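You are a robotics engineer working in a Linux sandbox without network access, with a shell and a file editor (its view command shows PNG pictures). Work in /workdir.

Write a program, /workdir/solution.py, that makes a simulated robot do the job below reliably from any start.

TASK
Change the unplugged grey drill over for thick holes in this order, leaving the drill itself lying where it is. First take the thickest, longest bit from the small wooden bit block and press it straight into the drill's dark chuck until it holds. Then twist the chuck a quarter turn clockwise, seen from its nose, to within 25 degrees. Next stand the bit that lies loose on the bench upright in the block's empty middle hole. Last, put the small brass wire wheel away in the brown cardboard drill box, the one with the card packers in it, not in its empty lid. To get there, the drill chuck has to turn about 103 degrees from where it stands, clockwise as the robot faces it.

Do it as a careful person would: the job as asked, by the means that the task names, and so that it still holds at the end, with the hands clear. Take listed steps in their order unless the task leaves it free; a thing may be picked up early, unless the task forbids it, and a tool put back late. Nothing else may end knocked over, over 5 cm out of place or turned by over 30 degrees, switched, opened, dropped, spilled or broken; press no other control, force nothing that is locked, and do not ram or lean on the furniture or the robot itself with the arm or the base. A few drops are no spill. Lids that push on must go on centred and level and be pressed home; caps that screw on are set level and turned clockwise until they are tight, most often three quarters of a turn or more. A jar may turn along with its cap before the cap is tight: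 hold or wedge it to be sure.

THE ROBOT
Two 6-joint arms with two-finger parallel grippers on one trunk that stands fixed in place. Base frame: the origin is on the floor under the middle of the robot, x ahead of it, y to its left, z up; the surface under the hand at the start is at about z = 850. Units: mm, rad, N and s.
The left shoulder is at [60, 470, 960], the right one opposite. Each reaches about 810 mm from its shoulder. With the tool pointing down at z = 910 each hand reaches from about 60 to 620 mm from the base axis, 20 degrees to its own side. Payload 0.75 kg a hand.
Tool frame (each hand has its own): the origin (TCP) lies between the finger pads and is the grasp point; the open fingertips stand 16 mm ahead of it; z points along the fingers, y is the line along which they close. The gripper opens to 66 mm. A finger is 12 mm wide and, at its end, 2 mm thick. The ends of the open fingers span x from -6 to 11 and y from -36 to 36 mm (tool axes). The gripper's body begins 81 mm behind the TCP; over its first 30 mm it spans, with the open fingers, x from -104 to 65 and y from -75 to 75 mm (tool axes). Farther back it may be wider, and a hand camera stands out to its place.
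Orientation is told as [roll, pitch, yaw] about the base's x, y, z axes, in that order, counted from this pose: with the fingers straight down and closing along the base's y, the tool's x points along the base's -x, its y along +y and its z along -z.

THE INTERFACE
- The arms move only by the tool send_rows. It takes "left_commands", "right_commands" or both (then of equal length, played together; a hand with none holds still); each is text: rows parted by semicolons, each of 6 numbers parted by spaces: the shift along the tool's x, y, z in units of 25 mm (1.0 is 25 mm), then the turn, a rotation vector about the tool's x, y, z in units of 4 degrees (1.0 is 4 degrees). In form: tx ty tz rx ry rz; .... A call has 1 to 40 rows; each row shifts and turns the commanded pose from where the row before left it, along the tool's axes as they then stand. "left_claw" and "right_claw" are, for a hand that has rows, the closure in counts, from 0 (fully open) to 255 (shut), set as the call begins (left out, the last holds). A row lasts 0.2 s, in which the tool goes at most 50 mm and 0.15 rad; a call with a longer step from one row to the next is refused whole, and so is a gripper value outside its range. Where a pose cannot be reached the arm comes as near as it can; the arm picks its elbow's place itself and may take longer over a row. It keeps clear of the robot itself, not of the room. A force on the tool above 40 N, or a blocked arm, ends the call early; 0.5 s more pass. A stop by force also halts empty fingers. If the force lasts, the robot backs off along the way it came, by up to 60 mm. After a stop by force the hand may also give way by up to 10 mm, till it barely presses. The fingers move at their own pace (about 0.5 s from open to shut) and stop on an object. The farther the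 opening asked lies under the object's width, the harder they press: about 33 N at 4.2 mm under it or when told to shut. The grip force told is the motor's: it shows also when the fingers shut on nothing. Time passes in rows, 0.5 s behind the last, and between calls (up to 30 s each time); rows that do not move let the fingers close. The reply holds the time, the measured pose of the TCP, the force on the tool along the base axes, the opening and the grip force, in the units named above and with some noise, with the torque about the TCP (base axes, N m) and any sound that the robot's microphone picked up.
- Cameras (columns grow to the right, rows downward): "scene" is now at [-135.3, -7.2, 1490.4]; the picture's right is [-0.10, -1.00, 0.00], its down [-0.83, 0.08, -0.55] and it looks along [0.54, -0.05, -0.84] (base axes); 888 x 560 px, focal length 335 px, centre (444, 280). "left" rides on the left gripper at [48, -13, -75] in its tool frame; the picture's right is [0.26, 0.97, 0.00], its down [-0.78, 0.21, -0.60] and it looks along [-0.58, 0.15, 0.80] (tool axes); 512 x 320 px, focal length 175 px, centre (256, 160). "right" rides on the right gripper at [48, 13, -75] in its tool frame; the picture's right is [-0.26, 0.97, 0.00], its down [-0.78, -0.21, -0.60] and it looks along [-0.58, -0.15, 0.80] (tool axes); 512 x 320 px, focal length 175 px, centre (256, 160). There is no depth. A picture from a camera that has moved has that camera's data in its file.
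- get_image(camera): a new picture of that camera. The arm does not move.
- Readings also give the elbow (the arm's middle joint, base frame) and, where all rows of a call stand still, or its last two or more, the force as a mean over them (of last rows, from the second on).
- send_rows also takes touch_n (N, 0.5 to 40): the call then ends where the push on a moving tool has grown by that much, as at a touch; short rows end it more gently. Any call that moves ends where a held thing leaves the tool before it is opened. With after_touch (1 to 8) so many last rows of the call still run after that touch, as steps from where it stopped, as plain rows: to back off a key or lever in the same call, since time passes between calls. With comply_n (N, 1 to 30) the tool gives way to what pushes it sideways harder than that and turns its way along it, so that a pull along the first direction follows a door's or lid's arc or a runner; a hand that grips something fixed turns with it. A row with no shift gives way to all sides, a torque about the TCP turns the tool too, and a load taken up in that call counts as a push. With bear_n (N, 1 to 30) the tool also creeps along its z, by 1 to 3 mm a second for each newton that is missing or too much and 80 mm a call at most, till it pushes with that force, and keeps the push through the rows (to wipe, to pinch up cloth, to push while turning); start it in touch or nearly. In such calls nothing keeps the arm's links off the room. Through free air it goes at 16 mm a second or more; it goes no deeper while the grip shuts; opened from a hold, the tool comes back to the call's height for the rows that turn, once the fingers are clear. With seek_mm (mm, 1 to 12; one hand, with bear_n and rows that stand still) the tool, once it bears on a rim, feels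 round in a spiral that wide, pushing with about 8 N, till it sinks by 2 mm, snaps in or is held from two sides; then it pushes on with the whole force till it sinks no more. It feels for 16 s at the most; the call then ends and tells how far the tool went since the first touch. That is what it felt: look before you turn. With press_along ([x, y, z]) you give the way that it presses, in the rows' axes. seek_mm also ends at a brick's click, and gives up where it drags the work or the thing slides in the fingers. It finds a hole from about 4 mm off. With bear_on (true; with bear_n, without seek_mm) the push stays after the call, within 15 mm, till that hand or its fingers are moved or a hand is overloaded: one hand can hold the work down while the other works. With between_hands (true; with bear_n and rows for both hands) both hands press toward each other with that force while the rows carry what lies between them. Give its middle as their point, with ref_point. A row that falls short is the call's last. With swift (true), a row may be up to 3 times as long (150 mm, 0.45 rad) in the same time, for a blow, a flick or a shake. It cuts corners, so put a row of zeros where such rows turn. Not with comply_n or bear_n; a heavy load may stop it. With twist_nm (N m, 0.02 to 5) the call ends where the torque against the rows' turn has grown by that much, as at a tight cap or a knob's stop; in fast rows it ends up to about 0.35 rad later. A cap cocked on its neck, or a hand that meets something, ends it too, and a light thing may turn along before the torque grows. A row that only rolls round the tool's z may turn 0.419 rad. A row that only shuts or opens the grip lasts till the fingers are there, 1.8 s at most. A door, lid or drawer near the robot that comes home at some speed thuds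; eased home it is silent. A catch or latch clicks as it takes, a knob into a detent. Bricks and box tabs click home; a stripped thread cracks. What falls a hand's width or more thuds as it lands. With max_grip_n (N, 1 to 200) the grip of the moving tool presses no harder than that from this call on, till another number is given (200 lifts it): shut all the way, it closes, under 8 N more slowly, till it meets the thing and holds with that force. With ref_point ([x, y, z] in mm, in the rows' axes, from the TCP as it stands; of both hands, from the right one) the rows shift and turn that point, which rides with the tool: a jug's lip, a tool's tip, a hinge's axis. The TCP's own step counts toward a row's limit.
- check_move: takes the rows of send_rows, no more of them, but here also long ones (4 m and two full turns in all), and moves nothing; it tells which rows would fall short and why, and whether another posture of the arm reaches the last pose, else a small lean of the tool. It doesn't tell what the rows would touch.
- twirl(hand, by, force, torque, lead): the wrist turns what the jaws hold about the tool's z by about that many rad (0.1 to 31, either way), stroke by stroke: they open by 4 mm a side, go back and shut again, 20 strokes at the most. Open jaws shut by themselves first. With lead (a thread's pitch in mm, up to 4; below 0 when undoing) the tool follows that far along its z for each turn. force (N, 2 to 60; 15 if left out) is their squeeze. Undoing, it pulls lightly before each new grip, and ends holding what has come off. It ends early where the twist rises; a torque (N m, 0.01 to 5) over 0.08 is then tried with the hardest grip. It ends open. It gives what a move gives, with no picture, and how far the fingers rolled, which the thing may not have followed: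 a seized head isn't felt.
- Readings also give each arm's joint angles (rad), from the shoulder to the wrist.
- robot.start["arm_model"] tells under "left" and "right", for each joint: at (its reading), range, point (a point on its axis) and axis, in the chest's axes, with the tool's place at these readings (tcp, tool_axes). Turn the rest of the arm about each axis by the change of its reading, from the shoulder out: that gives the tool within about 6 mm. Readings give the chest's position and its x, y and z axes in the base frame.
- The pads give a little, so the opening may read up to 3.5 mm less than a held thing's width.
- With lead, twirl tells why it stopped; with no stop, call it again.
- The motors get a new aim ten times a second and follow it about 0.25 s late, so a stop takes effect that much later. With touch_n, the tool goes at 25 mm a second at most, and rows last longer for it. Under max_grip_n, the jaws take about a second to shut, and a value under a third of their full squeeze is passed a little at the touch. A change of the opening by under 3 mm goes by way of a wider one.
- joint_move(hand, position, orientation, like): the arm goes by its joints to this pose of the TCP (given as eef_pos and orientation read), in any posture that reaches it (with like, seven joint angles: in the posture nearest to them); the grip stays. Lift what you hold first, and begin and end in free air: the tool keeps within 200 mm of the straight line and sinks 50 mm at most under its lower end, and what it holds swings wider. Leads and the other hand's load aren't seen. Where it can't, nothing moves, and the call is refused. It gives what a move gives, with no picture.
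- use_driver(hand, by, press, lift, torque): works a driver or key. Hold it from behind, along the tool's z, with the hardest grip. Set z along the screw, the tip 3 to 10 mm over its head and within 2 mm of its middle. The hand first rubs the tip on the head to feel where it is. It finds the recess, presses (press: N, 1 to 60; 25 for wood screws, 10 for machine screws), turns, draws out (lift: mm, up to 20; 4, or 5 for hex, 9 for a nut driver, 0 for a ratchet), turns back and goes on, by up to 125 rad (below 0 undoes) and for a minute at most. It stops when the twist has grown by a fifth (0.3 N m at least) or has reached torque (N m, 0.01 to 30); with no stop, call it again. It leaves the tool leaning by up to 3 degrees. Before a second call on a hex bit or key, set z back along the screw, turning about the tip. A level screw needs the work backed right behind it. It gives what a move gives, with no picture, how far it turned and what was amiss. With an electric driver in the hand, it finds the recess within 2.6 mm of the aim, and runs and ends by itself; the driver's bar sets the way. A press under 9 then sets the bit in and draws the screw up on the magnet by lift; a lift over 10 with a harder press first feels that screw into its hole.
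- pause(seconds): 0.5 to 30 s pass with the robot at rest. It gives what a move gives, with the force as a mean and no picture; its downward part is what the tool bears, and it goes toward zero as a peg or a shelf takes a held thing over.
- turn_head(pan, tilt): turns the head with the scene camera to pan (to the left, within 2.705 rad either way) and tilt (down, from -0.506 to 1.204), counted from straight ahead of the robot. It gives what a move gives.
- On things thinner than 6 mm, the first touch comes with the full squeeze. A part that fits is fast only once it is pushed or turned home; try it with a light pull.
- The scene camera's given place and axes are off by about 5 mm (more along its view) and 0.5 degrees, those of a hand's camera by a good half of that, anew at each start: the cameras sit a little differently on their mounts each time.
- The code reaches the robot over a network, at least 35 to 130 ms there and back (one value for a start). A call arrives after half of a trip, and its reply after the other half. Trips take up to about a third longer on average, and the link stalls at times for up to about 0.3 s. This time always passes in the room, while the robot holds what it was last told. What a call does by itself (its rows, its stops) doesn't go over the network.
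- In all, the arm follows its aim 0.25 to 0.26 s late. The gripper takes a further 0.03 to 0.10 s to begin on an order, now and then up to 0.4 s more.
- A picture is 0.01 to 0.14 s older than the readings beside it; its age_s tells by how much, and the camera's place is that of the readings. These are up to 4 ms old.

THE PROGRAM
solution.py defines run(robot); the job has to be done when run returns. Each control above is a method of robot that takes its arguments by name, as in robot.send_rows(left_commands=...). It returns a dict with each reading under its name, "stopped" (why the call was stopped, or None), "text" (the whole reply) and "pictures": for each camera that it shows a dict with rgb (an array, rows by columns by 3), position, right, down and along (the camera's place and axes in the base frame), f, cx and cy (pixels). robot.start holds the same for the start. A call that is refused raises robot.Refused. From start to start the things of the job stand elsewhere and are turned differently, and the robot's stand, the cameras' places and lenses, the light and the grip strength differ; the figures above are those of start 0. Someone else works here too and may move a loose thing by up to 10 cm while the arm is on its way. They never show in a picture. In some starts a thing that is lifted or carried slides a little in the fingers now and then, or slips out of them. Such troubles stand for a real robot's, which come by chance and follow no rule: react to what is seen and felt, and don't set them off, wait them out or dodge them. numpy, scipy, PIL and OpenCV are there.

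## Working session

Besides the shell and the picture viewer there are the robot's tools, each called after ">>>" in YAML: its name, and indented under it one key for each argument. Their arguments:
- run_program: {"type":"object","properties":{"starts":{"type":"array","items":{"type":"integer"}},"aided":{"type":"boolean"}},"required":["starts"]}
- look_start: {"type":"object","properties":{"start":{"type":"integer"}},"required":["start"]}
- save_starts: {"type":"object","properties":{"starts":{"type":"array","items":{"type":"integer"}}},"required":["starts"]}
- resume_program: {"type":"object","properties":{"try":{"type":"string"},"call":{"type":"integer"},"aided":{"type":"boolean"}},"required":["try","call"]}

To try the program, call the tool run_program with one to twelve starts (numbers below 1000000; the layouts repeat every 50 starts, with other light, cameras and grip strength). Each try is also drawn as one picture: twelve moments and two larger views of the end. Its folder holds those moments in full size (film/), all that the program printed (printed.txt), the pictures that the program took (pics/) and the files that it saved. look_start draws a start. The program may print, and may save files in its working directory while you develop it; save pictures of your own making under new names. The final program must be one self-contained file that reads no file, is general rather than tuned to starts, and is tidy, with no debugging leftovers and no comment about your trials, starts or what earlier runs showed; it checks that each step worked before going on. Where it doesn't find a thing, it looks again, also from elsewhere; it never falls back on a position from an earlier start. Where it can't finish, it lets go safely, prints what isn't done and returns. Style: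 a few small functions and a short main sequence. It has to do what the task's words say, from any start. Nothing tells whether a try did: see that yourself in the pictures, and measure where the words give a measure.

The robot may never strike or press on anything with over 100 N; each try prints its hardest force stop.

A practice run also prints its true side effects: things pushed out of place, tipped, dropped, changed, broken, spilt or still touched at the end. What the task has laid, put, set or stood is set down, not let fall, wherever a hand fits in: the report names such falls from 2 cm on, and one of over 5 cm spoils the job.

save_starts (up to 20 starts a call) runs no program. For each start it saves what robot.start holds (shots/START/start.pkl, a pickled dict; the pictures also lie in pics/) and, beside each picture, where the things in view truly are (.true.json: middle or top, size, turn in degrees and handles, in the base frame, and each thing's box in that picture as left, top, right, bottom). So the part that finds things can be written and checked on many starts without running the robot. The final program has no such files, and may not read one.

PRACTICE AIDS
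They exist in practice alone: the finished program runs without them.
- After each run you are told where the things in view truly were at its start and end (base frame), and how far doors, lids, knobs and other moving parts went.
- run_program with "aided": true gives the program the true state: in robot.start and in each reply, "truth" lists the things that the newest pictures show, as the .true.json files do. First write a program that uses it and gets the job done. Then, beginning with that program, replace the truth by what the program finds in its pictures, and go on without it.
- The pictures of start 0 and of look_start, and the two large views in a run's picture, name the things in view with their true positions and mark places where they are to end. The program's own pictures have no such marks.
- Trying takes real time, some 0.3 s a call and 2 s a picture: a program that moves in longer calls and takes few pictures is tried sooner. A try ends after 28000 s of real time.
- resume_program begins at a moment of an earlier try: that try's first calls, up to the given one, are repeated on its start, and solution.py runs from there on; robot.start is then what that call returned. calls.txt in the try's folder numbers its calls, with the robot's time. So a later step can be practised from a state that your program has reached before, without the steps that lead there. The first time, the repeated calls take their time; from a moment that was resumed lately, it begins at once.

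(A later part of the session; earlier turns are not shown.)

```bash
cd /workdir && cat src/50_job.py
```

```text
# --------------------------------------------------------------------- job

PADS = np.array([2.7, 0, 4])  # the middle of the finger pads
FINGERTIPS = np.array([0.8, 0, 13])
HOLE_DEPTH, CHUCK_DEPTH = 22, 13
TWIST = 93 * DEG
SEATS = {THICK_BIT: (DRILL, ahead(np.eye(4), CHUCK_DEPTH)), LOOSE_BIT: (BLOCK, ahead(REVERSED, HOLE_DEPTH))}


def bit_hold(point, slant, reach):
    """A bit through this point of the tool, its shank slanted from the fingers toward the camera."""
    shank = turn(Y, slant * DEG) @ Z
    return pose(axes_from(shank, -Z), point + reach * shank)


def take(room, arm, part, views, holds, width):
    """Picks up a part by the best of these holds, each a cost and the part's pose in the tool frame."""
    opening, options = width + 16, []
    for cost, hold in holds:
        goal = room.places[part] @ inv(hold)
        options.append((cost, arm, [ahead(goal, -APPROACH), ahead(goal, -20), goal, shifted(goal, 40 * Z)], hold))
    _, way, hold = room.choose(options, opening, but=part)
    arm.grip(opening)
    room.travel(arm, way[0])
    if not room.confirm(part, [*views, room.look(arm)], (0.5, 0.5, 0.5, 0.01, 0.01, 0), FAINT):
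        raise Trouble(f"the {part.name} is no longer where it was")
    goal = room.places[part] @ inv(hold)
    arm.move(ahead(goal, -6))
    arm.settle(goal, FINGERTIPS, 0.7, 6)
    if not width - 4 < arm.grip(0) < width:
        raise Trouble(f"the fingers missed the {part.name}")
    arm.held, arm.hold = part, pose(axes_from(hold[:3, 2], -Z), hold[:3, 3])
    del room.places[part]
    arm.move(shifted(arm.tool(), 40 * Z), 5)


def set_down(room, arm, spots, holder=None):
    """Lays down what the hand holds at the best of these spots, on the bench or in a holder."""
    part, opening, options = arm.held, min(arm.width + 18, 66), []
    points = np.concatenate(arm.hand(opening)[:2] + arm.load())
    for spot, yaw, pitch, (_, axes, _) in product(spots, range(0, 360, 15), (0, 20, -20), part.rests[-2:]):
        goal = pose(turn(Z, yaw * DEG) @ turn(Y, pitch * DEG) @ axes, spot) @ inv(arm.hold)
        goal[2, 3] += spot[2] - apply(goal, points)[:, 2].min()
        tools = [shifted(goal, 100 * Z), shifted(goal, 50 * Z), goal, ahead(goal, -APPROACH)]
        options.append((abs(pitch - 5) / 10 + room.chance.random(), arm, tools))
    _, (above, _, goal, _) = room.choose(options, opening)
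    room.travel(arm, above)
    if holder and not room.confirm(holder, [room.scene(), room.look(arm)], least=FAINT):
        raise Trouble(f"the {holder.name} is no longer where it was")
    arm.move(shifted(goal, 6 * Z))
    arm.settle(goal, PADS, 1, 3)
    if norm(arm.gap(goal, PADS)) > 18:
        raise Trouble(f"something is in the way of the {part.name}")
    room.places[part] = goal @ arm.hold
    arm.grip(opening)
    arm.withdraw()


def take_lying_bit(room, part):
    views = room.locate(part, room.right, 170, least=STARK)
    room.places[part] = right_way_round(part, room.places[part], views)
    holds = [(slant / 8, bit_hold(FINGERTIPS, slant, reach)) for slant, reach in ((50, 56), (50, 50), (60, 50), (70, 45))]
    take(room, room.right, part, views, holds, 2 * part.radius)


def standing(bit, block, x, views):
    """How clearly a bit is seen to stand in the hole at this x of the block, and its pose."""
    place = fit(bit, ahead(block @ shifted(REVERSED, x * X), HOLE_DEPTH), views, (0.3, 0.3, 0.3, 0.02, 0.02, 0))
    return clearness(bit, place, views), place


def take_thick_bit(room):
    """Takes the thick bit from the block, at the other end from the thin one, or else from the bench."""
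    views = room.locate(BLOCK, room.right, 230, 3)
    room.places[BLOCK] = max(room.places[BLOCK], ahead(room.places[BLOCK], 0, np.pi), key=lambda block:
                             standing(THICK_BIT, block, 42, views)[0] + standing(THIN_BIT, block, -42, views)[0])
    score, place = standing(THICK_BIT, room.places[BLOCK], 42, views)
    if score < FAINT:
        return take_lying_bit(room, THICK_BIT)
    room.places[THICK_BIT] = place
    room.map_cord()
    holds = [(cost, ahead(bit_hold(PADS, 50, reach), 0, spin * DEG))
             for reach, cost in ((55, 0), (70, 2), (85, 4)) for spin in range(0, 360, 10)]
    take(room, room.right, THICK_BIT, views, holds, 8)


def take_wheel(room, views):
    """Takes the wheel by its shank if that points up, else by its rim, slanted so that it can be laid down."""
    spins = np.arange(0, 360, 20) * DEG
    if room.places[WHEEL][2, 2] < -0.5:
        holds = [(slant / 20, ahead(bit_hold(PADS, slant, 24), 0, spin)) for slant in (15, 35) for spin in spins]
        return take(room, room.left, WHEEL, views, holds, 6)
    holds = [(cost, pose(turn(Y, slant * DEG), PADS) @ ahead(REVERSED, 0, spin))
             for slant, cost in ((-60, 2), (-42, 0), (45, 0), (60, 2)) for spin in spins]
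    take(room, room.left, WHEEL, views, holds, 50)


def in_box(room, part):
    return part in room.places and all(np.abs((inv(room.places[BOX]) @ room.places[part])[:2, 3]) < (100, 120))


def gauge(room, count):
    """Measures with both hands' cameras just how the bit sits in the right hand."""
    arm = room.right
    arm.relax()
    views, shank = [room.look(arm)], arm.tool() @ arm.hold
    axis, point = shank[:3, 2], shank[:3, 3]
    sight = axes_from(axis, views[0].place - point)[:, 0]
    views += room.inspect(room.left, point, 145, count, 2 * [sight, -sight] + 3 * [axis, -axis], (25, 40, 55))
    riding = [view.riding(arm) for view in views]
    for spread in (5, 2, 8, 0.04, 0.1, 0), (1, 1, 2, 0.02, 0.02, 0):
        arm.hold = fit(arm.held, arm.hold, riding, spread)
    if clearness(arm.held, arm.hold, riding) < CLEAR:
        raise Trouble(f"the {arm.held.name} is not to be made out in the hand")


def check_seated(room, part):
    """Makes sure by sight that a bit sits at full depth in its holder."""
    holder, seat = SEATS[part]
    room.places[part] = room.places[holder] @ seat
    for _ in range(3):
        views = room.inspect(room.right, apply(room.places[part], -28 * Z), 190)
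        if not room.confirm(holder, views):
            del room.places[part]
            views = room.locate(holder, room.right, 230)
        room.places[part] = room.places[holder] @ seat
        if room.confirm(part, views, (0.5, 0.5, 2, 0.025, 0.025, 0), FAINT):
            return
    room.seated.remove(part)
    raise Trouble(f"the {part.name} does not sit in the {holder.name}")


def at_mouth(arm, mouth, spin, depth, forward=4, lean=0, aside=0):
    """The tool pose for a bit that leans to the x side of a hole's mouth, by the leading point of its end."""
    leading = mouth @ pose(turn(Y, -lean * DEG), (forward, aside, depth))
    return leading @ pose(turn(Z, spin), -arm.held.radius * X) @ inv(arm.hold)


def sight_mouth(room, slide=0):
    """Measures chuck and bit with both hands' cameras, and tells where the bit's end is in the chuck's axes."""
    arm = room.right
    views = [room.look(arm), room.look(room.left)]
    if not room.confirm(DRILL, views, (1.5, 4, 4, 0.02, 0.01, 0)):
        raise Trouble("the drill is no longer where it was")
    room.places[DRILL] = fit(NOSE, room.places[DRILL], views)
    arm.hold = fit(arm.held, arm.hold, [view.riding(arm) for view in views], (2, 1, slide, 0.015, 0.04, 0))
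    return apply(inv(room.places[DRILL]) @ arm.tool(), arm.tip)


def find_mouth(room, roll):
    """Sets the edge of the leaning bit lightly into the chuck's mouth and draws it up till its end slips in."""
    arm, aside = room.right, 0
    for _ in range(6):
        sight_mouth(room, slide=4)
        chuck = room.places[DRILL]
        arm.move(at_mouth(arm, chuck, roll, -4, 2.5, 9, aside), 4)
        arm.settle(at_mouth(arm, chuck, roll, -1.5, 2.5, 9, aside), arm.tip, 0.5, 8)
        for forward, sway in (2.5, 0), (4, 0), (5.5, 1), (5.5, -1), (4.5, 0):
            arm.press(at_mouth(arm, chuck, roll, 3, forward, 9, aside + sway), arm.tip, forward / 6 * chuck[:3, 2])
        _, miss, depth = sight_mouth(room)
        if depth > 2.2:
            return depth
        aside = np.clip(aside - miss / 2, -1.5, 1.5)
        arm.move(shifted(arm.tool(), -8 * chuck[:3, 2]), 2)
    raise Trouble("the thick bit does not find the chuck's mouth")


def press_home(room, roll, depth):
    """Straightens the bit and presses it in, ever harder till it snaps, unless the drill gives way."""
    arm, start = room.right, room.places[DRILL]
    lean, force = 9, 1
    while "snap" not in room.sounds:
        chuck, lean = room.places[DRILL], max(lean - 3, 0)
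        if force > 20 or not 1.5 < depth < CHUCK_DEPTH + 5 or (inv(start) @ chuck)[2, 3] > 6:
            raise Trouble("the thick bit does not go home in the chuck")
        arm.press(at_mouth(arm, chuck, roll, depth + 2, lean=lean), arm.tip, force * chuck[:3, 2])
        before, depth = depth, sight_mouth(room)[2]
        force += 1 if depth < before + 0.7 and not lean else 0.2


def is_fast(room):
    """Tells whether the bit stays in the chuck at a light pull."""
    arm = room.right
    arm.draw_out(10)
    room.locate(DRILL, room.left, 240)
    return norm(apply(inv(room.places[DRILL]) @ arm.tool(), arm.tip) - CHUCK_DEPTH * Z) < 5.5


def insert_thick_bit(room):
    """Brings the bit in the right hand home in the chuck and lets go."""
    arm = room.right
    room.locate(DRILL, room.left, 240)
    room.park(room.left)
    stops = (-20, 6, 9), (3, 5, 9), (CHUCK_DEPTH,)
    _, way, roll = room.choose([((roll - 0.5) ** 2, arm, [at_mouth(arm, room.places[DRILL], roll, *stop) for stop in stops], roll)
                                for roll in np.arange(0, 50, 5) * DEG])
    room.travel(arm, way[0])
    gauge(room, 1)
    room.sounds = ""
    try:
        press_home(room, roll, find_mouth(room, roll))
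    except Trouble:
        if "snap" not in room.sounds and not is_fast(room):
            raise
    room.seated.add(THICK_BIT)
    arm.grip(28)
    room.park(room.left)
    arm.withdraw()


def chuck_grip(drill, roll, lean, camera):
    """The fingers across the chuck, rolled clockwise from above, the camera behind (1) or before it (-1)."""
    axes = turn(Z, roll * DEG) @ turn(Y, lean * DEG) @ axes_from(-X, camera * Z)
    return drill @ pose(axes, 28 * Z - axes @ (PADS + 3 * Z))


def plan_stroke(room):
    """The grip on the chuck and the angle of the longest handy stroke toward the whole twist."""
    rest, options = (TWIST - room.twisted) / DEG, []
    for strokes, first, lean, camera in product(range(1, max(round(rest / 25), 1) + 1), range(-40, 30, 5), (5, 18, 30), (1, -1)):
        last = first + rest / strokes
        if last < 60:
            grips = [chuck_grip(room.places[DRILL], roll, lean, camera) for roll in np.linspace(first, last, 3)]
            tools = [ahead(grips[0], -APPROACH), *grips, ahead(grips[-1], -APPROACH)]
            options.append((2 * strokes + abs(first + last) / 100, room.right, tools, (first, lean, camera), (last - first) * DEG))
    return room.choose(options, 46)[2:]


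def twist_stroke(room):
    arm = room.right
    grip, angle = plan_stroke(room)
    arm.grip(46)
    room.travel(arm, ahead(chuck_grip(room.places[DRILL], *grip), -APPROACH))
    if not room.confirm(DRILL, [room.look(arm)], (0.3, 3, 3, 0.03, 0.003, 0)):
        return check_seated(room, THICK_BIT)
    drill = room.places[DRILL]
    arm.move(ahead(chuck_grip(drill, *grip), -3))
    arm.settle(chuck_grip(drill, *grip), PADS, 1.2, 4)
    if not 28 < arm.grip(0, 8) < 37:
        raise Trouble("the fingers missed the chuck")
    start = arm.tool()
    arc = np.array([about(drill[:3, 3], turn(drill[:3, 2], part)) @ start for part in span(0, angle, 0.05)[1:]])
    try:
        arm.follow(arm.joints(arc))
    finally:
        room.twisted += rotvec(arm.tool() @ inv(start)) @ drill[:3, 2]
    arm.grip(46)
    arm.withdraw()


def check_hold(arm, view):
    """Raises if the view shows that the bit has slid since it was gauged."""
    riding = view.riding(arm)
    now = fit(arm.held, arm.hold, [riding], (0.5, 1, 4, 0.015, 0.01, 0))
    if norm(riding.project(now[:3, 3]) - riding.project(arm.tip)) > 3.5:
        raise Trouble(f"the {arm.held.name} has slid in the fingers")


def find_hole(room, corner, spin):
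    """Dips the edge of the leaning bit into the middle hole and draws it to a corner; tells where the mouth is."""
    arm = room.right
    for aside in 0, 1.2, -1.2:
        mouth = ahead(REVERSED, 0, corner) @ pose(np.eye(3), aside * Y)
        arm.move(at_mouth(arm, room.places[BLOCK] @ mouth, spin, -9, 1.5, 20))
        arm.settle(at_mouth(arm, room.places[BLOCK] @ mouth, spin, -6, 1.5, 20), arm.tip, 1.5, 4)
        view = room.look(arm)
        check_hold(arm, view)
        if not room.confirm(BLOCK, [view], (1.5, 1.5, 0.1, 0.001, 0.001, 0.02)):
            raise Trouble("the block is no longer where it was")
        mouth = room.places[BLOCK] @ mouth
        arm.settle(at_mouth(arm, mouth, spin, -2, 1.5, 20), arm.tip, 0.6, 10)
        for depth, forward in (1.8, 1.5), (2.2, 3), (2.6, 5), (3, 6.5), (4.5, 6.5):
            arm.settle(at_mouth(arm, mouth, spin, depth, forward, 20), arm.tip, 0.8, 2)
        if arm.gap(at_mouth(arm, mouth, spin, 3, 6.5, 20), arm.tip)[2] > 0:
            return mouth
    raise Trouble("the loose bit does not find the hole")


def insert_loose_bit(room):
    """Brings the bit in the right hand to the bottom of the middle hole and lets go."""
    arm = room.right
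    shown = [(z / 50, arm, [ahead(pose(LYING, (room.front + x, y, BENCH + z)), 0, 30 * DEG) @ inv(arm.hold)])
             for x, y, z in product((120, 160), (-200, -140, -80), (50, 90, 130))]
    room.travel(arm, room.choose(shown)[1][0])
    gauge(room, 2)
    room.park(room.left)
    room.locate(BLOCK, arm, 230)
    options = []
    for corner, spin in product(np.arange(0, 360, 15) * DEG, repeat=2):
        mouth = ahead(room.places[BLOCK] @ REVERSED, 0, corner)
        tools = [at_mouth(arm, mouth, spin, *stop) for stop in ((-35, 0, 20), (4, 6, 20), (HOLE_DEPTH - 3, 6.5))]
        off_corner, off_crosswise = np.cos(2 * corner), np.cos(spin)  # the fingers hold the bit stiffly only crosswise
        options.append((5 * off_corner ** 2 + 6 * abs(off_crosswise), arm, [*tools, ahead(tools[-1], -APPROACH)], corner, spin))
    _, tools, corner, spin = room.choose(options, 20)
    room.travel(arm, tools[0])
    mouth = find_hole(room, corner, spin)
    for depth in 9, HOLE_DEPTH - 3:
        goal = at_mouth(arm, mouth, spin, depth, 6.5)
        arm.move(goal, 6)
        arm.settle(goal, arm.tip, 2, 3)
        if arm.gap(goal, arm.tip)[2] < -4:
            raise Trouble("the loose bit does not sink into the hole")
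    room.seated.add(LOOSE_BIT)
    arm.grip(20)
    arm.withdraw()
```

```bash
cd /workdir && cat src/90_main.py; cat src/40_room.py
```

```text
# ------------------------------------------------------------------- steps

def look_round(room):
    """look over the bench"""
    views = room.survey()
    for part in DRILL, BLOCK, LOOSE_BIT, WHEEL, BOX:
        room.search(part, views, candidates(part, views))
    room.map_clutter()
    room.map_cord()


def chuck_thick_bit(room):
    """press the thick bit into the chuck"""
    if THICK_BIT not in room.seated:
        if room.right.held is not THICK_BIT:
            take_thick_bit(room)
        insert_thick_bit(room)
    check_seated(room, THICK_BIT)


def twist_chuck(room):
    """twist the chuck a quarter turn"""
    for _ in range(8):
        if room.twisted > TWIST - 6 * DEG:
            return check_seated(room, THICK_BIT)
        twist_stroke(room)
    raise Trouble("the chuck does not turn")


def stand_loose_bit(room):
    """stand the loose bit in the block's middle hole"""
    if LOOSE_BIT not in room.seated:
        if room.right.held is not LOOSE_BIT:
            take_lying_bit(room, LOOSE_BIT)
        insert_loose_bit(room)
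    check_seated(room, LOOSE_BIT)
    room.park(room.right)


def box_wheel(room):
    """put the wire wheel in the drill box"""
    arm = room.left
    for _ in range(3):
        room.locate(BOX, arm, 280)
        if arm.held is not WHEEL:
            views = room.locate(WHEEL, arm, least=FAINT if in_box(room, WHEEL) else STARK)
            if in_box(room, WHEEL):
                return
            take_wheel(room, views)
        box = room.places[BOX]
        spots = [apply(box, (-np.sign(box[0, 0]) * x, y, -71)) for x in (28, 45) for y in (-30, 0, 30)]
        set_down(room, arm, spots, BOX)
    raise Trouble("the wire wheel does not stay in the box")


def clear_hands(room):
    """get the hands clear"""
    for arm in room.arms:
        back_off(room, arm)
        if arm.held:
            set_down(room, arm, room.chance.choice(room.bare[room.bare[:, 0] > room.front + 100], 25))
        room.park(arm)


def back_off(room, arm):
    """Frees a hand from whatever it touches. What it still holds it keeps; what it lost is sought under it."""
    if arm.held and arm.width < 2:
        place, (height, axes, _) = arm.tool() @ arm.hold, arm.held.rests[-1]
        room.places[arm.held] = pose(turn(Z, np.arctan2(*place[1::-1, 2])) @ axes, (*place[:2, 3], BENCH + height))
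        arm.grip(20)
    if arm.tool()[2, 3] > BENCH + 120:
        return
    if not arm.held:
        arm.grip(min(arm.width + 20, 66))
        arm.withdraw()
        return
    if arm.held in SEATS:
        arm.draw_out(20)
    arm.move(shifted(arm.tool(), 30 * Z))


def attempt(step, room, times=8):
    for count in range(times):
        try:
            for arm in room.arms if count else ():
                back_off(room, arm)
            step(room)
            room.before = room.scene()
            return True
        except Trouble as trouble:
            print(f"Trying to {step.__doc__}: {trouble}")
    return False


def run(robot):
    room = Room(robot)
    steps = [look_round, chuck_thick_bit, twist_chuck, stand_loose_bit, box_wheel]
    while steps and attempt(steps[0], room):
        steps.pop(0)
    if not attempt(clear_hands, room):
        steps.append(clear_hands)
    print("Not done: " + "; ".join(step.__doc__ for step in steps) if steps else "The job is done.")

# -------------------------------------------------------------------- room

class Room(Rig):
    """What is known of the things on the bench, and how the hands get about among them."""

    PARK = (250, 450, 0, 0, 0)
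    SURVEY = [(330, 400, 0, 20, 0), (460, 380, -60, 0, 20), (480, 230, -170, 20, 0), (390, 80, -150, 15, 0),
              (290, 200, -110, -15, -15), (280, 50, -30, -10, 0), (330, 250, 30, 0, -20)]
    SIGHT = axes_from(Z - 0.15 * X, X)  # where a hand's camera sees past its fingers

    def __init__(self, robot):
        super().__init__(robot)
        self.places, self.seated, self.before = {}, set(), None
        self.bare = self.clutter = self.cord = np.zeros((0, 3))
        self.front = self.twisted = 0
        self.chance = np.random.default_rng(0)

    def other(self, arm):
        return self.left if arm is self.right else self.right

    def high_pose(self, arm, x, y, yaw, pitch, roll):
        """A pose well above the bench, mirrored for the right arm."""
        side = 1 if arm is self.left else -1
        axes = Rotation.from_euler("xyz", [side * roll, pitch, side * yaw], degrees=True).as_matrix()
        return pose(axes @ Arm.FINGERS_DOWN, (x, side * y, BENCH + 225))

    def obstacles(self, arm, but=None):
        other = self.other(arm)
        things = self.points_of(set(self.places) - {but})
        load = [apply(other.tool(), piece) for piece in other.load()]
        return cKDTree(np.concatenate([self.clutter, self.cord, *things, *load, *other.pieces(other.q, other.width)]))

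    def clearances(self, pieces, tools, obstacles):
        """How far each piece of a hand is from the obstacles and the bench, at each of these poses."""
        result = []
        for piece in pieces:
            points = piece @ tools[:, :3, :3].transpose(0, 2, 1) + tools[:, None, :3, 3]
            bench = np.maximum(points[..., 2] - BENCH, self.front - points[..., 0])
            result.append(np.minimum(obstacles.query(points, distance_upper_bound=50)[0], bench).min(axis=1))
        return np.array(result)

    def choose(self, options, opening=None, but=None):
        """Of options (cost, arm, poses, ...) the one that is cheapest, with reach and clearance counted in."""
        obstacles = {arm: self.obstacles(arm, but) for arm in self.arms}
        ranked = []
        for cost, arm, tools, *rest in options:
            q = arm.joints(np.array(tools))
            slack = arm.slack(q).min()
            if slack > 0.02 and np.abs(np.diff(q, axis=0)).max(initial=0) < 1:
                strain = 3 * max(1 - slack / 0.3, 0) ** 2 + 0.1 * norm(q[0] - arm.q)
                ranked.append((cost + strain, arm, np.array(tools), *rest))
        least, best = 150, None
        for cost, arm, tools, *rest in sorted(ranked, key=lambda option: option[0]):
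            if cost < least:
                pieces = arm.hand(opening or arm.width) + arm.load()
                cost += 10 * np.exp(-self.clearances(pieces, tools, obstacles[arm]).min(axis=1) / 6).sum()
            if cost < least:
                least, best = cost, (arm, tools, *rest)
        if best is None:
            raise OutOfReach("no pose is both within reach and clear")
        return best

    def travel(self, arm, goal):
        """Goes to the goal by the joints, the shoulder raised on the way as needed; if stopped, a little way back."""
        obstacles, pieces = self.obstacles(arm), arm.hand(arm.width) + arm.load()
        start, end, up = arm.q, arm.joints(goal), -np.eye(6)[1]
        least, best = np.inf, None
        for first, last in sorted(product((0, 0.12, 0.25, 0.45), repeat=2), key=sum):
            path, cost = arm.path([start + first * up, end + last * up, end]), first + last
            if cost < least:
                cost += 5 * np.exp(-self.clearances(pieces, arm.tool(path), obstacles).min(axis=0)[:-1] / 10).sum()
            if cost < least:
                least, best = cost, path
        try:
            arm.follow(best)
        except Trouble:
            arm.follow(np.array([start, *best[:norm(best - arm.q).argmin()]])[:-4:-1])
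            raise

    def park(self, arm):
        self.travel(arm, self.high_pose(arm, *self.PARK))

    def survey(self):
        """Looks over the whole bench with all three cameras."""
        for arm in self.arms:
            self.park(arm)
            arm.relax()
        self.call("turn_head", pan=0, tilt=0.9)
        views = [self.scene()]
        for arm in self.arms:
            for stop in self.SURVEY:
                arm.follow(arm.path([arm.joints(self.high_pose(arm, *stop))]))
                views.append(self.look(arm))
            self.park(arm)
        if min(sum(view.arm is arm for view in self.views if view.matches) for arm in self.arms) < 4:
            raise Trouble("the bench's grain cannot be made out")
        self.bare = np.concatenate([view.hit(view.matches[0]) for view in self.views if view.matches])
        self.front = np.percentile(self.bare[:, 0], 0.3) - 20
        return views

    def points_of(self, parts):
        return [apply(place, part.points) for part, place in self.places.items() if part in parts]

    def remoteness(self, points, parts=()):
        """How far the points are, seen from above, from bare bench or from these parts."""
        return cKDTree(np.concatenate([self.bare, *self.points_of(parts)])[:, :2]).query(points[:, :2])[0]

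    def map_clutter(self):
        """Takes whatever is far from both bare bench and known things to be tall clutter."""
        cells = brick((self.front + 50, 900), (-850, 850), (BENCH, BENCH + 200), 25)
        unknown = cells[self.remoteness(cells, self.places) > 75]
        self.clutter = cells[cKDTree(unknown).query(cells)[0] < 45]

    def map_cord(self):
        """Finds the cells of space that look like cord from every side."""
        grid = np.float32(np.mgrid[200:800:5, -600:400:5, BENCH + 5:BENCH + 200:5].transpose(1, 2, 3, 0))
        thin = empty = 0
        for view in self.views:
            likeness = cv2.dilate(np.minimum(blur(view.tints[..., OLIVE], 0.7), view.tints[..., STEELY] + 0.3), None)
            narrow = likeness - cv2.morphologyEx(likeness, cv2.MORPH_OPEN, np.ones((17, 17)))
            pixels = view.project(grid.reshape(len(grid), -1, 3))
            empty = empty + sample(view.free * np.clip(2.5 * (1 - likeness), 0, 1), pixels)
            thin = thin + sample(view.free * (narrow > 0.7), pixels)
        cord = ((thin > 2.5) & (empty < 0.95)).reshape(grid.shape[:3])
        strands = ndimage.label(ndimage.binary_dilation(cord), np.ones((3, 3, 3)))[0]
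        cord = grid[cord & (np.bincount(strands[cord], minlength=strands.max() + 1) > 60)[strands]]
        things = cKDTree(np.concatenate([self.clutter, *self.points_of(self.places)]))
        self.cord = cord[(things.query(cord)[0] > 10) & (self.remoteness(cord, [DRILL]) < 60)]

    def inspect(self, arm, point, distance, count=2, taken=(), elevations=(50, 65, 80)):
        """Looks at a point from several sides, other than those already taken."""
        views, taken = [], list(taken)
        for _ in range(count):
            options = []
            for azimuth, elevation, spin in product(range(0, 360, 30), elevations, range(10, 360, 45)):
                side = heading(azimuth * DEG, elevation * DEG)
                axes = axes_from(-side, heading(spin * DEG)) @ self.SIGHT.T
                alike = sum(np.exp(-3 * norm(side - other) ** 2) for other in taken)
                options.append((2 * alike + 0.2 * self.chance.random(), arm, [pose(axes, point + distance * side - axes @ arm.mount[:3, 3])]))
            self.travel(arm, self.choose(options)[1][0])
            views.append(self.look(arm))
            taken.append(unit(views[-1].place - point))
        return views

    def search(self, part, views, guesses, spread=None):
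        """Notes the part at the place that these views show best, of guesses that come with a score."""
        self.places.pop(part, None)
        others = cKDTree(np.concatenate([self.clutter, *self.points_of(self.places)]))
        most = 0.45 * CLEAR
        for score, guess in guesses:
            points = apply(guess, part.points)
            shown = sum(sample(view.free, view.project(points[None])).mean() for view in views)
            if score > most and shown > 0.7 * len(views[:2]) and self.remoteness(points, [BOX]).min() < 40:
                place = fit(part, guess, views, spread)
                score *= clearness(part, place, views)
                if score > most and np.median(others.query(apply(place, part.points))[0]) > 3:
                    most, self.places[part] = score, place
        return part in self.places

    def search_near(self, part, views):
        """Looks for the part round its last place, be it moved or fallen."""
        last = self.places[part]
        spot = apply(last, part.middle)
        if self.search(part, views, candidates(part, views, near=spot)) and self.confirm(part, views, least=STARK):
            return
        fallen = [(0.7, guess) for guess in tumbles(part, last, self.reference.place)]
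        fallen += [(score, guess) for view in views for score, place in candidates(part, [view], near=spot)
                   for guess in tumbles(part, place, view.place)]
        self.search(part, views, fallen, (4, 4, 6, 0.07, 0.06, 0))

    def confirm(self, part, views, spread=None, least=CLEAR):
        """Refines the part's place, and tells whether the views, the last of them too, show it there."""
        place = fit(part, self.places[part], views, spread)
        seen = min(clearness(part, place, views), 1.5 * clearness(part, place, views[-1:])) > least
        if seen:
            self.places[part] = place
        return seen

    def locate(self, part, arm, distance=190, count=2, least=CLEAR):
        """Finds the part from close by: near where it was last, else where the scene has changed, else anywhere."""
        for attempt in range(6):
            if attempt in (2, 4):
                views, before = ([self.overview()], [self.before]) if attempt == 2 else (self.survey(), [])
                self.search(part, views, candidates(part, views, before))
            if part not in self.places:
                continue
            try:
                views = self.inspect(arm, apply(self.places[part], part.middle), distance, count)
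            except OutOfReach:
                del self.places[part]
                continue
            if self.confirm(part, views, least=least if attempt < 4 else CLEAR):
                return views
            if attempt % 2 == 0:
                self.search_near(part, views)
        raise Trouble(f"the {part.name} is nowhere to be seen")

    def overview(self):
        for arm in self.arms:
            self.park(arm)
        return self.scene()
```

```bash
cd /workdir && cat src/20_view.py src/30_parts.py
```

```text
# ----------------------------------------------------------------- cameras

def proper(axes):
    return Rotation.from_matrix(axes).as_matrix()


def camera_pose(picture):
    axes = np.column_stack([picture["right"], picture["down"], picture["along"]])
    return pose(proper(axes), picture["position"])


def blur(image, sigma):
    return cv2.GaussianBlur(image, None, sigma)


def sample(image, pixels, method=cv2.INTER_LINEAR):
    """The image at these pixels, which come in rows and columns; zero outside of it."""
    return cv2.remap(image, np.float32(pixels), None, method)


class View:
    """A picture with the pose of its camera."""

    def __init__(self, picture, arm=None):
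        self.rgb, self.arm, self.f = np.asarray(picture["rgb"]), arm, picture["f"]
        self.lens = np.array([[self.f, 0, picture["cx"] - 0.5], [0, self.f, picture["cy"] - 0.5], Z])
        self.pose = self.told = camera_pose(picture)
        self.q = arm.read_joints(self.told @ inv(arm.mount)) if arm else None
        self.matches, self.hands = None, {}

    @property
    def place(self):
        return self.pose[:3, 3]

    def project(self, points):
        seen = (np.asarray(points) - self.place) @ self.pose[:3, :3] @ self.lens.T
        return np.where(seen[..., 2:] > 5, seen[..., :2] / np.maximum(seen[..., 2:], 5), -1e3)

    def hit(self, pixels, height=BENCH):
        """Where the rays through these pixels reach the given height."""
        rays = np.insert(np.asarray(pixels, float), 2, 1, axis=-1) @ (self.pose[:3, :3] @ inv(self.lens)).T
        return self.place + rays * (height - self.place[2]) / rays[..., 2:]

    def from_above(self, image, height=BENCH):
        """The image laid onto a level plane, one pixel to a millimetre: columns are x, rows y."""
        plane = np.column_stack([X, Y, np.append(AREA_CORNER, height) - self.place])
        warp = self.lens @ self.pose[:3, :3].T @ plane
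        flat = cv2.warpPerspective(image, warp, AREA_SIZE, flags=cv2.INTER_LINEAR | cv2.WARP_INVERSE_MAP)
        rows, columns = np.ogrid[:AREA_SIZE[1], :AREA_SIZE[0]]
        flat[warp[2, 0] * columns + warp[2, 1] * rows + warp[2, 2] <= 0] = 0
        return flat

    def riding(self, arm):
        """This view as seen from that arm's tool frame."""
        view = copy(self)
        view.free, view.pose = self.free, inv(arm.tool(self.hands[arm][0])) @ self.pose
        return view

    def cover(self, pieces):
        """The pixels that these convex pieces take up."""
        mask = np.zeros(self.rgb.shape[:2], np.uint8)
        for piece in pieces:
            ahead = piece[(piece - self.place) @ self.pose[:3, 2] > 5]
            if len(ahead):
                cv2.fillConvexPoly(mask, cv2.convexHull(np.int32(self.project(ahead).round())), 1)
        return mask

    @cached_property
    def free(self):
        """One where the robot does not hide the room, else zero."""
        hidden = self.cover(piece for arm, state in self.hands.items()
                            for piece in arm.pieces(*state)[:4 if arm is self.arm else None])
        return np.float32(cv2.erode(1 - hidden, np.ones((7, 7)), borderValue=0))

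    @property
    @lru_cache(16)
    def shades(self):
        """Lightness and two colour differences, scaled so that edges count alike in all three."""
        red, green, blue = cv2.split(np.sqrt(np.float32(self.rgb) + 4))
        return cv2.merge([green, 4 * (red - green), 3 * (green - blue)])

    @property
    @lru_cache(16)
    def tints(self):
        """How olive, light, steely and edgy each pixel is, the bench being zero."""
        red, green, blue = cv2.split(blur(np.float32(self.rgb), 0.6))
        edges = norm(np.hypot(*np.gradient(blur(self.shades, 0.6), axis=(0, 1))))
        tints = cv2.merge([25 * (green - (red + blue) / 2) / (red + 15), 2 * np.log(green + 10),
                           8 * (1.08 * green - red) / (blur(red, 8) + 15), 2 * edges / (blur(edges, 4) + 0.2)])
        return tints - np.median(tints[red > 1.4 * blue + 6], axis=0)

    def grain(self):
        """Features of the bench's surface: their places, pixels and descriptors."""
        red, blue = self.rgb[..., 0].astype(float), self.rgb[..., 2]
        brown = cv2.morphologyEx(np.uint8(red > 1.4 * blue + 6), cv2.MORPH_CLOSE, np.ones((3, 3)))
        mask = cv2.erode(self.from_above(brown), np.ones((9, 9)))
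        grey = self.from_above(cv2.cvtColor(self.rgb, cv2.COLOR_RGB2GRAY))
        keys, descriptors = cv2.SIFT_create(contrastThreshold=0.01).detectAndCompute(grey, mask)
        places = np.array([[*(key.pt + AREA_CORNER), BENCH] for key in keys]).reshape(-1, 3)
        return places, self.project(places), descriptors


class Rig:
    """Both arms and the scene camera, calibrated against each other."""

    SCENE_SPREAD = np.repeat([5, 0.01], 3)
    ARM_SPREAD = np.repeat([4, 0.01, 0.015, 0.06, 3, 0.005], 3)

    def __init__(self, robot):
        self.robot, self.sounds = robot, ""
        self.arms = self.left, self.right = Arm(robot, "left", self.call), Arm(robot, "right", self.call)
        self.errors = np.zeros(42)
        self.views = []
        self.reference = self.reference_grain = None

    def call(self, control, **arguments):
        """Works a control, and notes the readings and sounds in its reply."""
        try:
            reply = getattr(self.robot, control)(**arguments)
        except self.robot.Refused as refusal:
            raise Trouble(refusal) from None
        for arm in self.arms:
            if arm.name + "_eef_pos" in reply:
                arm.note(reply)
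        self.sounds += reply.get("heard", "")
        return reply

    def scene(self):
        view = View(self.call("get_image", camera="scene")["pictures"]["scene"])
        if self.reference is None:
            self.reference, self.reference_grain = view, view.grain()
        view.pose = self.reference.pose
        self.keep(view)
        return view

    def look(self, arm):
        self.call("pause", seconds=0.5)
        view = View(self.call("get_image", camera=arm.name)["pictures"][arm.name], arm)
        arm.q, view.pose = view.q, arm.tool(view.q) @ arm.eye()
        self.keep(view)
        if self.match(view):
            self.calibrate()
        return view

    def keep(self, view):
        view.hands = {arm: (arm.q, arm.width) for arm in self.arms}
        self.views.append(view)

    def match(self, view):
        """Pairs the bench's grain in a hand's picture with that in the scene picture."""
        places, pixels, descriptors = view.grain()
        known_places, known_pixels, known = self.reference_grain
        if len(places) < 20:
            return False
        pairs = np.array([(a.queryIdx, a.trainIdx) for a, b in cv2.BFMatcher().knnMatch(descriptors, known, k=2)
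                          if a.distance < 0.8 * b.distance
                          and norm(places[a.queryIdx] - known_places[a.trainIdx]) < 120])
        if len(pairs) < 20:
            return False
        agree = cv2.findHomography(places[pairs[:, 0], :2], known_places[pairs[:, 1], :2], cv2.RANSAC, 1.5)[1]
        pairs = pairs[agree.ravel() > 0]
        if len(pairs) < 20:
            return False
        pairs = pairs[::len(pairs) // 150 + 1]
        view.matches = pixels[pairs[:, 0]], known_pixels[pairs[:, 1]]
        return True

    def assume(self, errors):
        """Places all views by these errors, which count in units of their usual spread."""
        scene = errors[:6] * self.SCENE_SPREAD
        for view in self.views:
            if view.arm is None:
                view.pose = self.reference.told @ pose(turn(scene[3:]), scene[:3])
        for arm, own in (self.left, errors[6:24]), (self.right, errors[24:]):
            arm.errors = own * self.ARM_SPREAD
            views = [view for view in self.views if view.arm is arm]
            if views:
                for view, camera in zip(views, arm.tool(np.array([view.q for view in views])) @ arm.eye()):
                    view.pose = camera

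    def calibrate(self):
        def misfit(errors):
            self.assume(errors)
            gaps = [errors]
            for view in self.views:
                if view.matches:
                    seen = view.hit(view.matches[0])
                    blur = np.hypot(0.4, 0.2 * norm(seen - view.place) ** 2 / (view.place[2] - BENCH) / view.f)
                    gap = (seen - self.reference.hit(view.matches[1]))[:, :2] / blur[:, None]
                    gaps.append((gap / (1 + gap ** 2) ** 0.25).ravel())
            return np.concatenate(gaps)

        self.errors = least_squares(misfit, self.errors, method="lm", ftol=1e-4, max_nfev=1500).x
        self.assume(self.errors)


# ------------------------------------------------------------------- parts

OLIVE, LIGHT, STEELY, EDGY = range(4)
FAINT, CLEAR, STARK = 0.14, 0.22, 0.33  # grades of clearness: the less is known of a place, the more is asked
LYING, LEANING = axes_from(X, Z), axes_from(heading(0, 30 * DEG), Z)
REVERSED = pose(turn(X, np.pi), 0)


def clue(tint, start, end, reach):
    """Seen from above, there is more of this tint along a line than at some reach from it."""
    line = np.linspace(start, end, 6)
    return tint, line, line + reach


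def ring_clue(tint, radius, other, squash=1.0, part=(0, 330)):
    ring = heading(np.linspace(*part, 12) * DEG)[:, :2] * (squash, 1)
    return tint, radius * ring, other * ring


class Part:
    """A thing to be found.

    shapes: groups of convex pieces; the edge of each group shows in a picture.
    rests: the ways it can rest, each as height, axes and clues.
    spread: how far it may be shifted and turned, in its own axes, from where the clues put it.
    fluff: convex pieces that take up room but show no edge.
    veil: the radius of a disc at z = 0 that hides the edges behind it.
    """

    def __init__(self, name, shapes, rests, spread, fluff=(), veil=0):
        self.name, self.shapes, self.rests, self.spread, self.veil = name, shapes, rests, np.array(spread), veil
        self.points = np.concatenate([piece for shape in (*shapes, fluff) for piece in shape])
        self.middle = (self.points.min(axis=0) + self.points.max(axis=0)) / 2


def bit(name, radius, length):
    shank, flutes = lathe((0, 0.97 * radius), (-29, 0.97 * radius)), lathe((-29, 0.9 * radius), (3 - length, 0.9 * radius), (-length, 0.3))
    clues = [clue(STEELY, (-4, 0), (8 - length, 0), (0, side * (radius + 3))) for side in (1, -1)]
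    clues += [clue(STEELY, (-6, -1), (-16, 1), (22, 0)), clue(STEELY, (6 - length, -1), (16 - length, 1), (-22, 0))]
    part = Part(name, [[shank, flutes]], [(radius, LYING, clues)], (0.3, 3, 4, 0.05, 0.003, 0))
    part.radius, part.length = radius, length
    return part


def hole(x, side):
    return brick((x - side / 2, x + side / 2), (-side / 2, side / 2), (0, 0))


THICK_BIT, LOOSE_BIT, THIN_BIT = bit("thick bit", 4, 106), bit("loose bit", 3, 94), bit("thin bit", 2, 82)
CHUCK = [lathe((0, 8.7), (6.5, 8.7)), lathe((6.5, 12.1), (15.5, 12.1)), lathe((15.5, 16.7), (43, 16.3))]
DRILL = Part(
    "drill",
    [[*CHUCK, lathe((43, 15), (49, 26.3), (60, 29.7), (110, 34), (200, 34))]],
    [(30, LYING, [*(clue(OLIVE, (56, 22 * side), (150, 27 * side), (0, 16 * side)) for side in (1, -1)),
                  *(clue(STEELY, (6, 2 * side), (38, 10 * side), (0, 16 * side)) for side in (1, -1)),
                  clue(LIGHT, (52, -10), (52, 10), (-16, 0)), clue(STEELY, (195, 0), (190, 85), (45, 0))])],
    (6, 3, 6, 0.04, 0.07, 0))
NOSE = Part("chuck", [CHUCK, [lathe((0, 8.7), (0, 8.7))]], [], (1, 1, 1, 0.005, 0.005, 0))
BLOCK = Part(
    "bit block",
    [[brick((-60, 60), (-20, 20), (-30, 0), 6)], [brick((-60, 60), (-20, 20), (0, 0))], [hole(0, 7)],
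     [lathe((0, 1.7), (60, 1.7)) - 42 * X]],
    [(30, np.eye(3), [*(clue(LIGHT, (-52, 14 * side), (52, 14 * side), (0, 16 * side)) for side in (1, -1)),
                      *(clue(LIGHT, (54 * side, -14), (54 * side, 14), (16 * side, 0)) for side in (1, -1)),
                      clue(OLIVE, (-52, -10), (52, -10), (0, 50))])],
    (4, 4, 0.5, 0.003, 0.003, 0.05))
BRISTLES = [ring_clue(OLIVE, 19, 32, part=(0, 165)), ring_clue(OLIVE, 19, 32, part=(180, 345)),
            ring_clue(OLIVE, 19, 5), ring_clue(STEELY, 7, 32)]
WHEEL = Part(
    "wire wheel",
    [[lathe((5.5, 13.2), (5.5, 13.2))], [lathe((-5.5, 13.2), (-5.5, 13.2)), lathe((-5.5, 3), (-41.5, 3))]],
    [(41.5, np.eye(3), BRISTLES), (7, REVERSED[:3, :3], BRISTLES),
     (23.5, LEANING, [*(clue(OLIVE, (-4, 16 * side), (4, 20 * side), (0, 15 * side)) for side in (1, -1)),
                      *(clue(STEELY, (-21, 0), (-35, 0), (0, 12 * side)) for side in (1, -1)),
                      ring_clue(OLIVE, 19, 60, squash=0.5)])],
    (3, 3, 2, 0.04, 0.02, 0), [lathe((-2, 24), (2, 24))], veil=23)
WALLS = np.array([point for point in brick((-104, 104), (-124, 124), (-74, 0), 8)
                  if abs(point[0]) == 104 or abs(point[1]) == 124])
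BOX = Part(
    "drill box",
    [[WALLS[WALLS[:, 2] == 0]], [WALLS]],
    [(74, np.eye(3), [*(clue(EDGY, (-90, 124 * side), (90, 124 * side), (0, -10 * side)) for side in (1, -1)),
                      *(clue(EDGY, (104 * side, -110), (104 * side, 110), (-10 * side, 0)) for side in (1, -1))])],
    (3, 3, 1, 0.003, 0.003, 0.03), [brick((-104, 104), (-124, 124), (-74, -74))])


# ------------------------------------------------------------------ seeing

def chart(views, grid):
    """The tints at these points, from all views, the sharpest counting most."""
    total, weights = 0, 1e-6
    for view in views:
        pixels = view.project(grid)
        sharpness = view.f * (view.place - grid)[..., 2] / norm(view.place - grid) ** 2
        weight = (sample(view.free, pixels) * np.clip(sharpness, 0, 0.5) ** 2)[..., None]
        total, weights = total + weight * sample(view.tints, pixels), weights + weight
    return np.float32(total / weights)


def candidates(part, views, before=(), near=None, count=6):
    """The poses on the bench that best meet the part's clues, leaving out what was there before."""
    found, pad = [], 125
    low, high = ((200, -570), (740, 570)) if near is None else (near[:2] - 170, near[:2] + 170)
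    xs, ys = (np.arange(first - 2 * pad, last + 2 * pad, 2) for first, last in zip(low, high))
    for height, axes, clues in part.rests:
        grid = np.stack(np.meshgrid(xs, ys, BENCH + height), axis=-1)[:, :, 0]
        tints = (chart(views, grid) - chart(before, grid)).transpose(2, 0, 1).copy()
        grid = grid[pad:-pad, pad:-pad]
        windows = np.lib.stride_tricks.sliding_window_view(tints, grid.shape[:2], axis=(1, 2))
        for yaw in np.arange(0, 360, 4) * DEG:
            score = 1
            for tint, *lines in clues:
                more, less = np.int32(np.round(np.array(lines) @ turn(Z, yaw)[:2, :2].T / 2)) + pad
                contrast = sum(np.tanh(windows[tint, a[1], a[0]] - windows[tint, b[1], b[0]]) for a, b in zip(more, less))
                score = score * np.maximum(contrast / len(more), 0)
            best = np.unravel_index(score.argmax(), score.shape)
            found.append((score[best] ** (1 / len(clues)), pose(turn(Z, yaw) @ axes, grid[best])))
    kept = []
    for score, place in sorted(found, key=lambda entry: -entry[0]):
        if all(norm((place - other)[:3, 3]) > 25 or norm(rotvec(place @ inv(other))) > 2.5 for _, other in kept):
            kept.append((score, place))
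    return kept[:count]


def tumbles(part, place, eye):
    """Other poses of a fallen part that look much like this one from afar."""
    if part is WHEEL:
        spot = place[:3, 3] + (eye - place[:3, 3]) * (BENCH + 23 - place[2, 3]) / (eye[2] - place[2, 3])
        return pose(turn(Z, np.arange(0, 360, 15) * DEG) @ LEANING, spot)
    if part not in (THICK_BIT, LOOSE_BIT):
        return []
    ends = apply(place, [0 * Z, -part.length * Z])
    raised = [ends + (eye - ends) * (rise / (eye - ends)[:, 2])[:, None] for rise in product(range(0, 61, 12), repeat=2)]
    return [ahead(pose(axes_from(a - b, Z), (a + b) / 2), part.length / 2) for a, b in raised]


def outline(part, place, view):
    """Points of the part that make its edges in this view, and the edges' normals in the picture."""
    points, normals = [np.zeros((0, 3))], [np.zeros((0, 2))]
    for shape in part.shapes:
        rims = [rim(piece, place, view) for piece in shape]
        for own, (rim_points, rim_normals, _) in enumerate(rims):
            pixels, shown = view.project(apply(place, rim_points)), np.ones(len(rim_points), bool)
            for other, (_, _, sides) in enumerate(rims):
                shown &= other == own or (pixels @ sides[:, :2].T + sides[:, 2]).max(axis=1) > 0.3
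            points.append(rim_points[shown])
            normals.append(rim_normals[shown])
    points, eye = np.concatenate(points), apply(inv(place), view.place)
    crossings = points + (eye - points) * points[:, 2:] / (points - eye)[:, 2:]
    shown = (points[:, 2] * eye[2] > 0) | (norm(crossings) >= part.veil)
    return points[shown], np.concatenate(normals)[shown]


def rim(piece, place, view):
    """Points round a convex piece as the view has it, their normals, and the lines of its sides."""
    pixels = view.project(apply(place, piece))
    near = np.abs(pixels - view.lens[:2, 2]).max(axis=1) < 900
    if near.sum() < 4:
        return np.zeros((0, 3)), np.zeros((0, 2)), Z[None]
    corners = cv2.convexHull(np.float32(pixels[near]), returnPoints=False).ravel()
    corners = piece[near][[*corners, corners[0]]]
    pixels = view.project(apply(place, corners))
    lengths = norm(np.diff(pixels, axis=0)) + 1e-9
    normals = np.diff(pixels, axis=0)[:, ::-1] * (1, -1) / lengths[:, None]
    along = np.interp(np.arange(0.7, lengths.sum(), 2.5), [0, *lengths.cumsum()], np.arange(len(corners)))
    side = along.astype(int)
    points = corners[side] + (along - side)[:, None] * np.diff(corners, axis=0)[side]
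    return points, normals[side], np.column_stack([normals, -(normals * pixels[1:]).sum(axis=1)])


def varied(place, change):
    return place @ pose(turn(change[..., 3:]), change[..., :3])


ACROSS = np.arange(-20, 20.1, 0.25)


def profiles(part, place, view):
    """The picture's edge strength across each outline point, and how these points shift with the pose."""
    points, normals = outline(part, place, view)
    pixels = np.array([view.project(apply(other, points)) for other in varied(place, 1e-4 * np.eye(7, 6))])
    shifts = ((pixels[:6] - pixels[6]) * normals).sum(axis=-1).T / 1e-4
    lines = pixels[6][:, None] + ACROSS[:, None] * normals[:, None]
    if not len(lines):
        return np.zeros((0, len(ACROSS))), shifts
    sideways = normals[:, None, ::-1] * (1, -1)
    shades = sum(sample(view.shades, lines + step * sideways, cv2.INTER_CUBIC) for step in (-1.5, -0.5, 0.5, 1.5))
    free = sample(view.free, lines)
    slopes = ndimage.gaussian_filter1d(shades, 1.5, axis=1, order=1) * free[..., None]
    edges, reddening = norm(slopes), slopes[..., 1]
    outside = np.roll(ndimage.uniform_filter1d(edges, 12, axis=1), -11, axis=1)
    strength = (1.4 * edges + 0.6 * reddening) / (ndimage.gaussian_filter1d(edges, 6, axis=1) + 2 * outside + 0.6)
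    shown = free[:, len(ACROSS) // 2] > 0.5
    return np.where(free > 0.5, strength - 0.35, 0)[shown], shifts[shown]


def climb(score, best, scatter):
    """The peak of a rugged score near best: by drawing ever closer tries, then along each axis."""
    chance = np.random.default_rng(0)
    for _ in range(8):
        tries = chance.multivariate_normal(best, scatter, 300)
        steps = tries[np.argsort(-score(tries))[:25]] - best
        best, scatter = best + steps.mean(axis=0), 0.8 * steps.T @ steps / len(steps) + 0.2 * scatter
    for axis in np.eye(len(best)):
        tries = best + np.outer(np.linspace(-1.3, 1.3, 81) ** 3, axis)
        best = tries[score(tries).argmax()]
    return best


def fit(part, guess, views, spread=None):
    """The pose near the guess at which the part's outlines lie best on the edges in the views."""
    def score(tries):
        columns = np.clip((tries - change) * spread @ shifts.T * 4 + len(ACROSS) / 2, 0, len(ACROSS) - 1)
        return strength[np.arange(len(strength)), columns.astype(int)].sum(axis=1) - 0.5 * norm(tries) ** 2

    spread, change = part.spread if spread is None else np.array(spread), np.zeros(6)
    for softness, scatter in (8, 1), (3, 0.1), (1, 0.01):
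        strength, shifts = map(np.concatenate, zip(*(profiles(part, varied(guess, change * spread), view) for view in views)))
        strength = ndimage.gaussian_filter1d(strength, softness, axis=1)
        change = climb(score, change, scatter * np.eye(6))
    return varied(guess, change * spread)


def clearness(part, place, views):
    """How well the outlines lie on edges: near zero by chance, near one for a true pose."""
    strength = np.concatenate([profiles(part, place, view)[0][:, len(ACROSS) // 2] for view in views])
    return strength.sum() / (len(strength) + 5)


def right_way_round(part, place, views):
    """A bit's pose or its reverse: the one with the shank where the looks change less along the bit."""
    ends, unrest = (place, ahead(place, -part.length) @ REVERSED), np.zeros(2)
    for view in views:
        across = part.radius * unit(np.cross(place[:3, 2], place[:3, 3] - view.place))
        strips = [view.project(apply(end, span(-4 * Z, -26 * Z, 0.5)) + span(-across, across, 1)[:, None]) for end in ends]
        if all(sample(view.free, strip).min() > 0.5 for strip in strips):
            shades = np.array([sample(view.shades, strip) for strip in strips])
            unrest += norm(ndimage.gaussian_filter1d(shades, 4, axis=2, order=1)).mean(axis=(1, 2))
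    if unrest.max() <= 1.2 * unrest.min():
        raise Trouble(f"the ends of the {part.name} cannot be told apart")
    return ends[unrest.argmin()]
```

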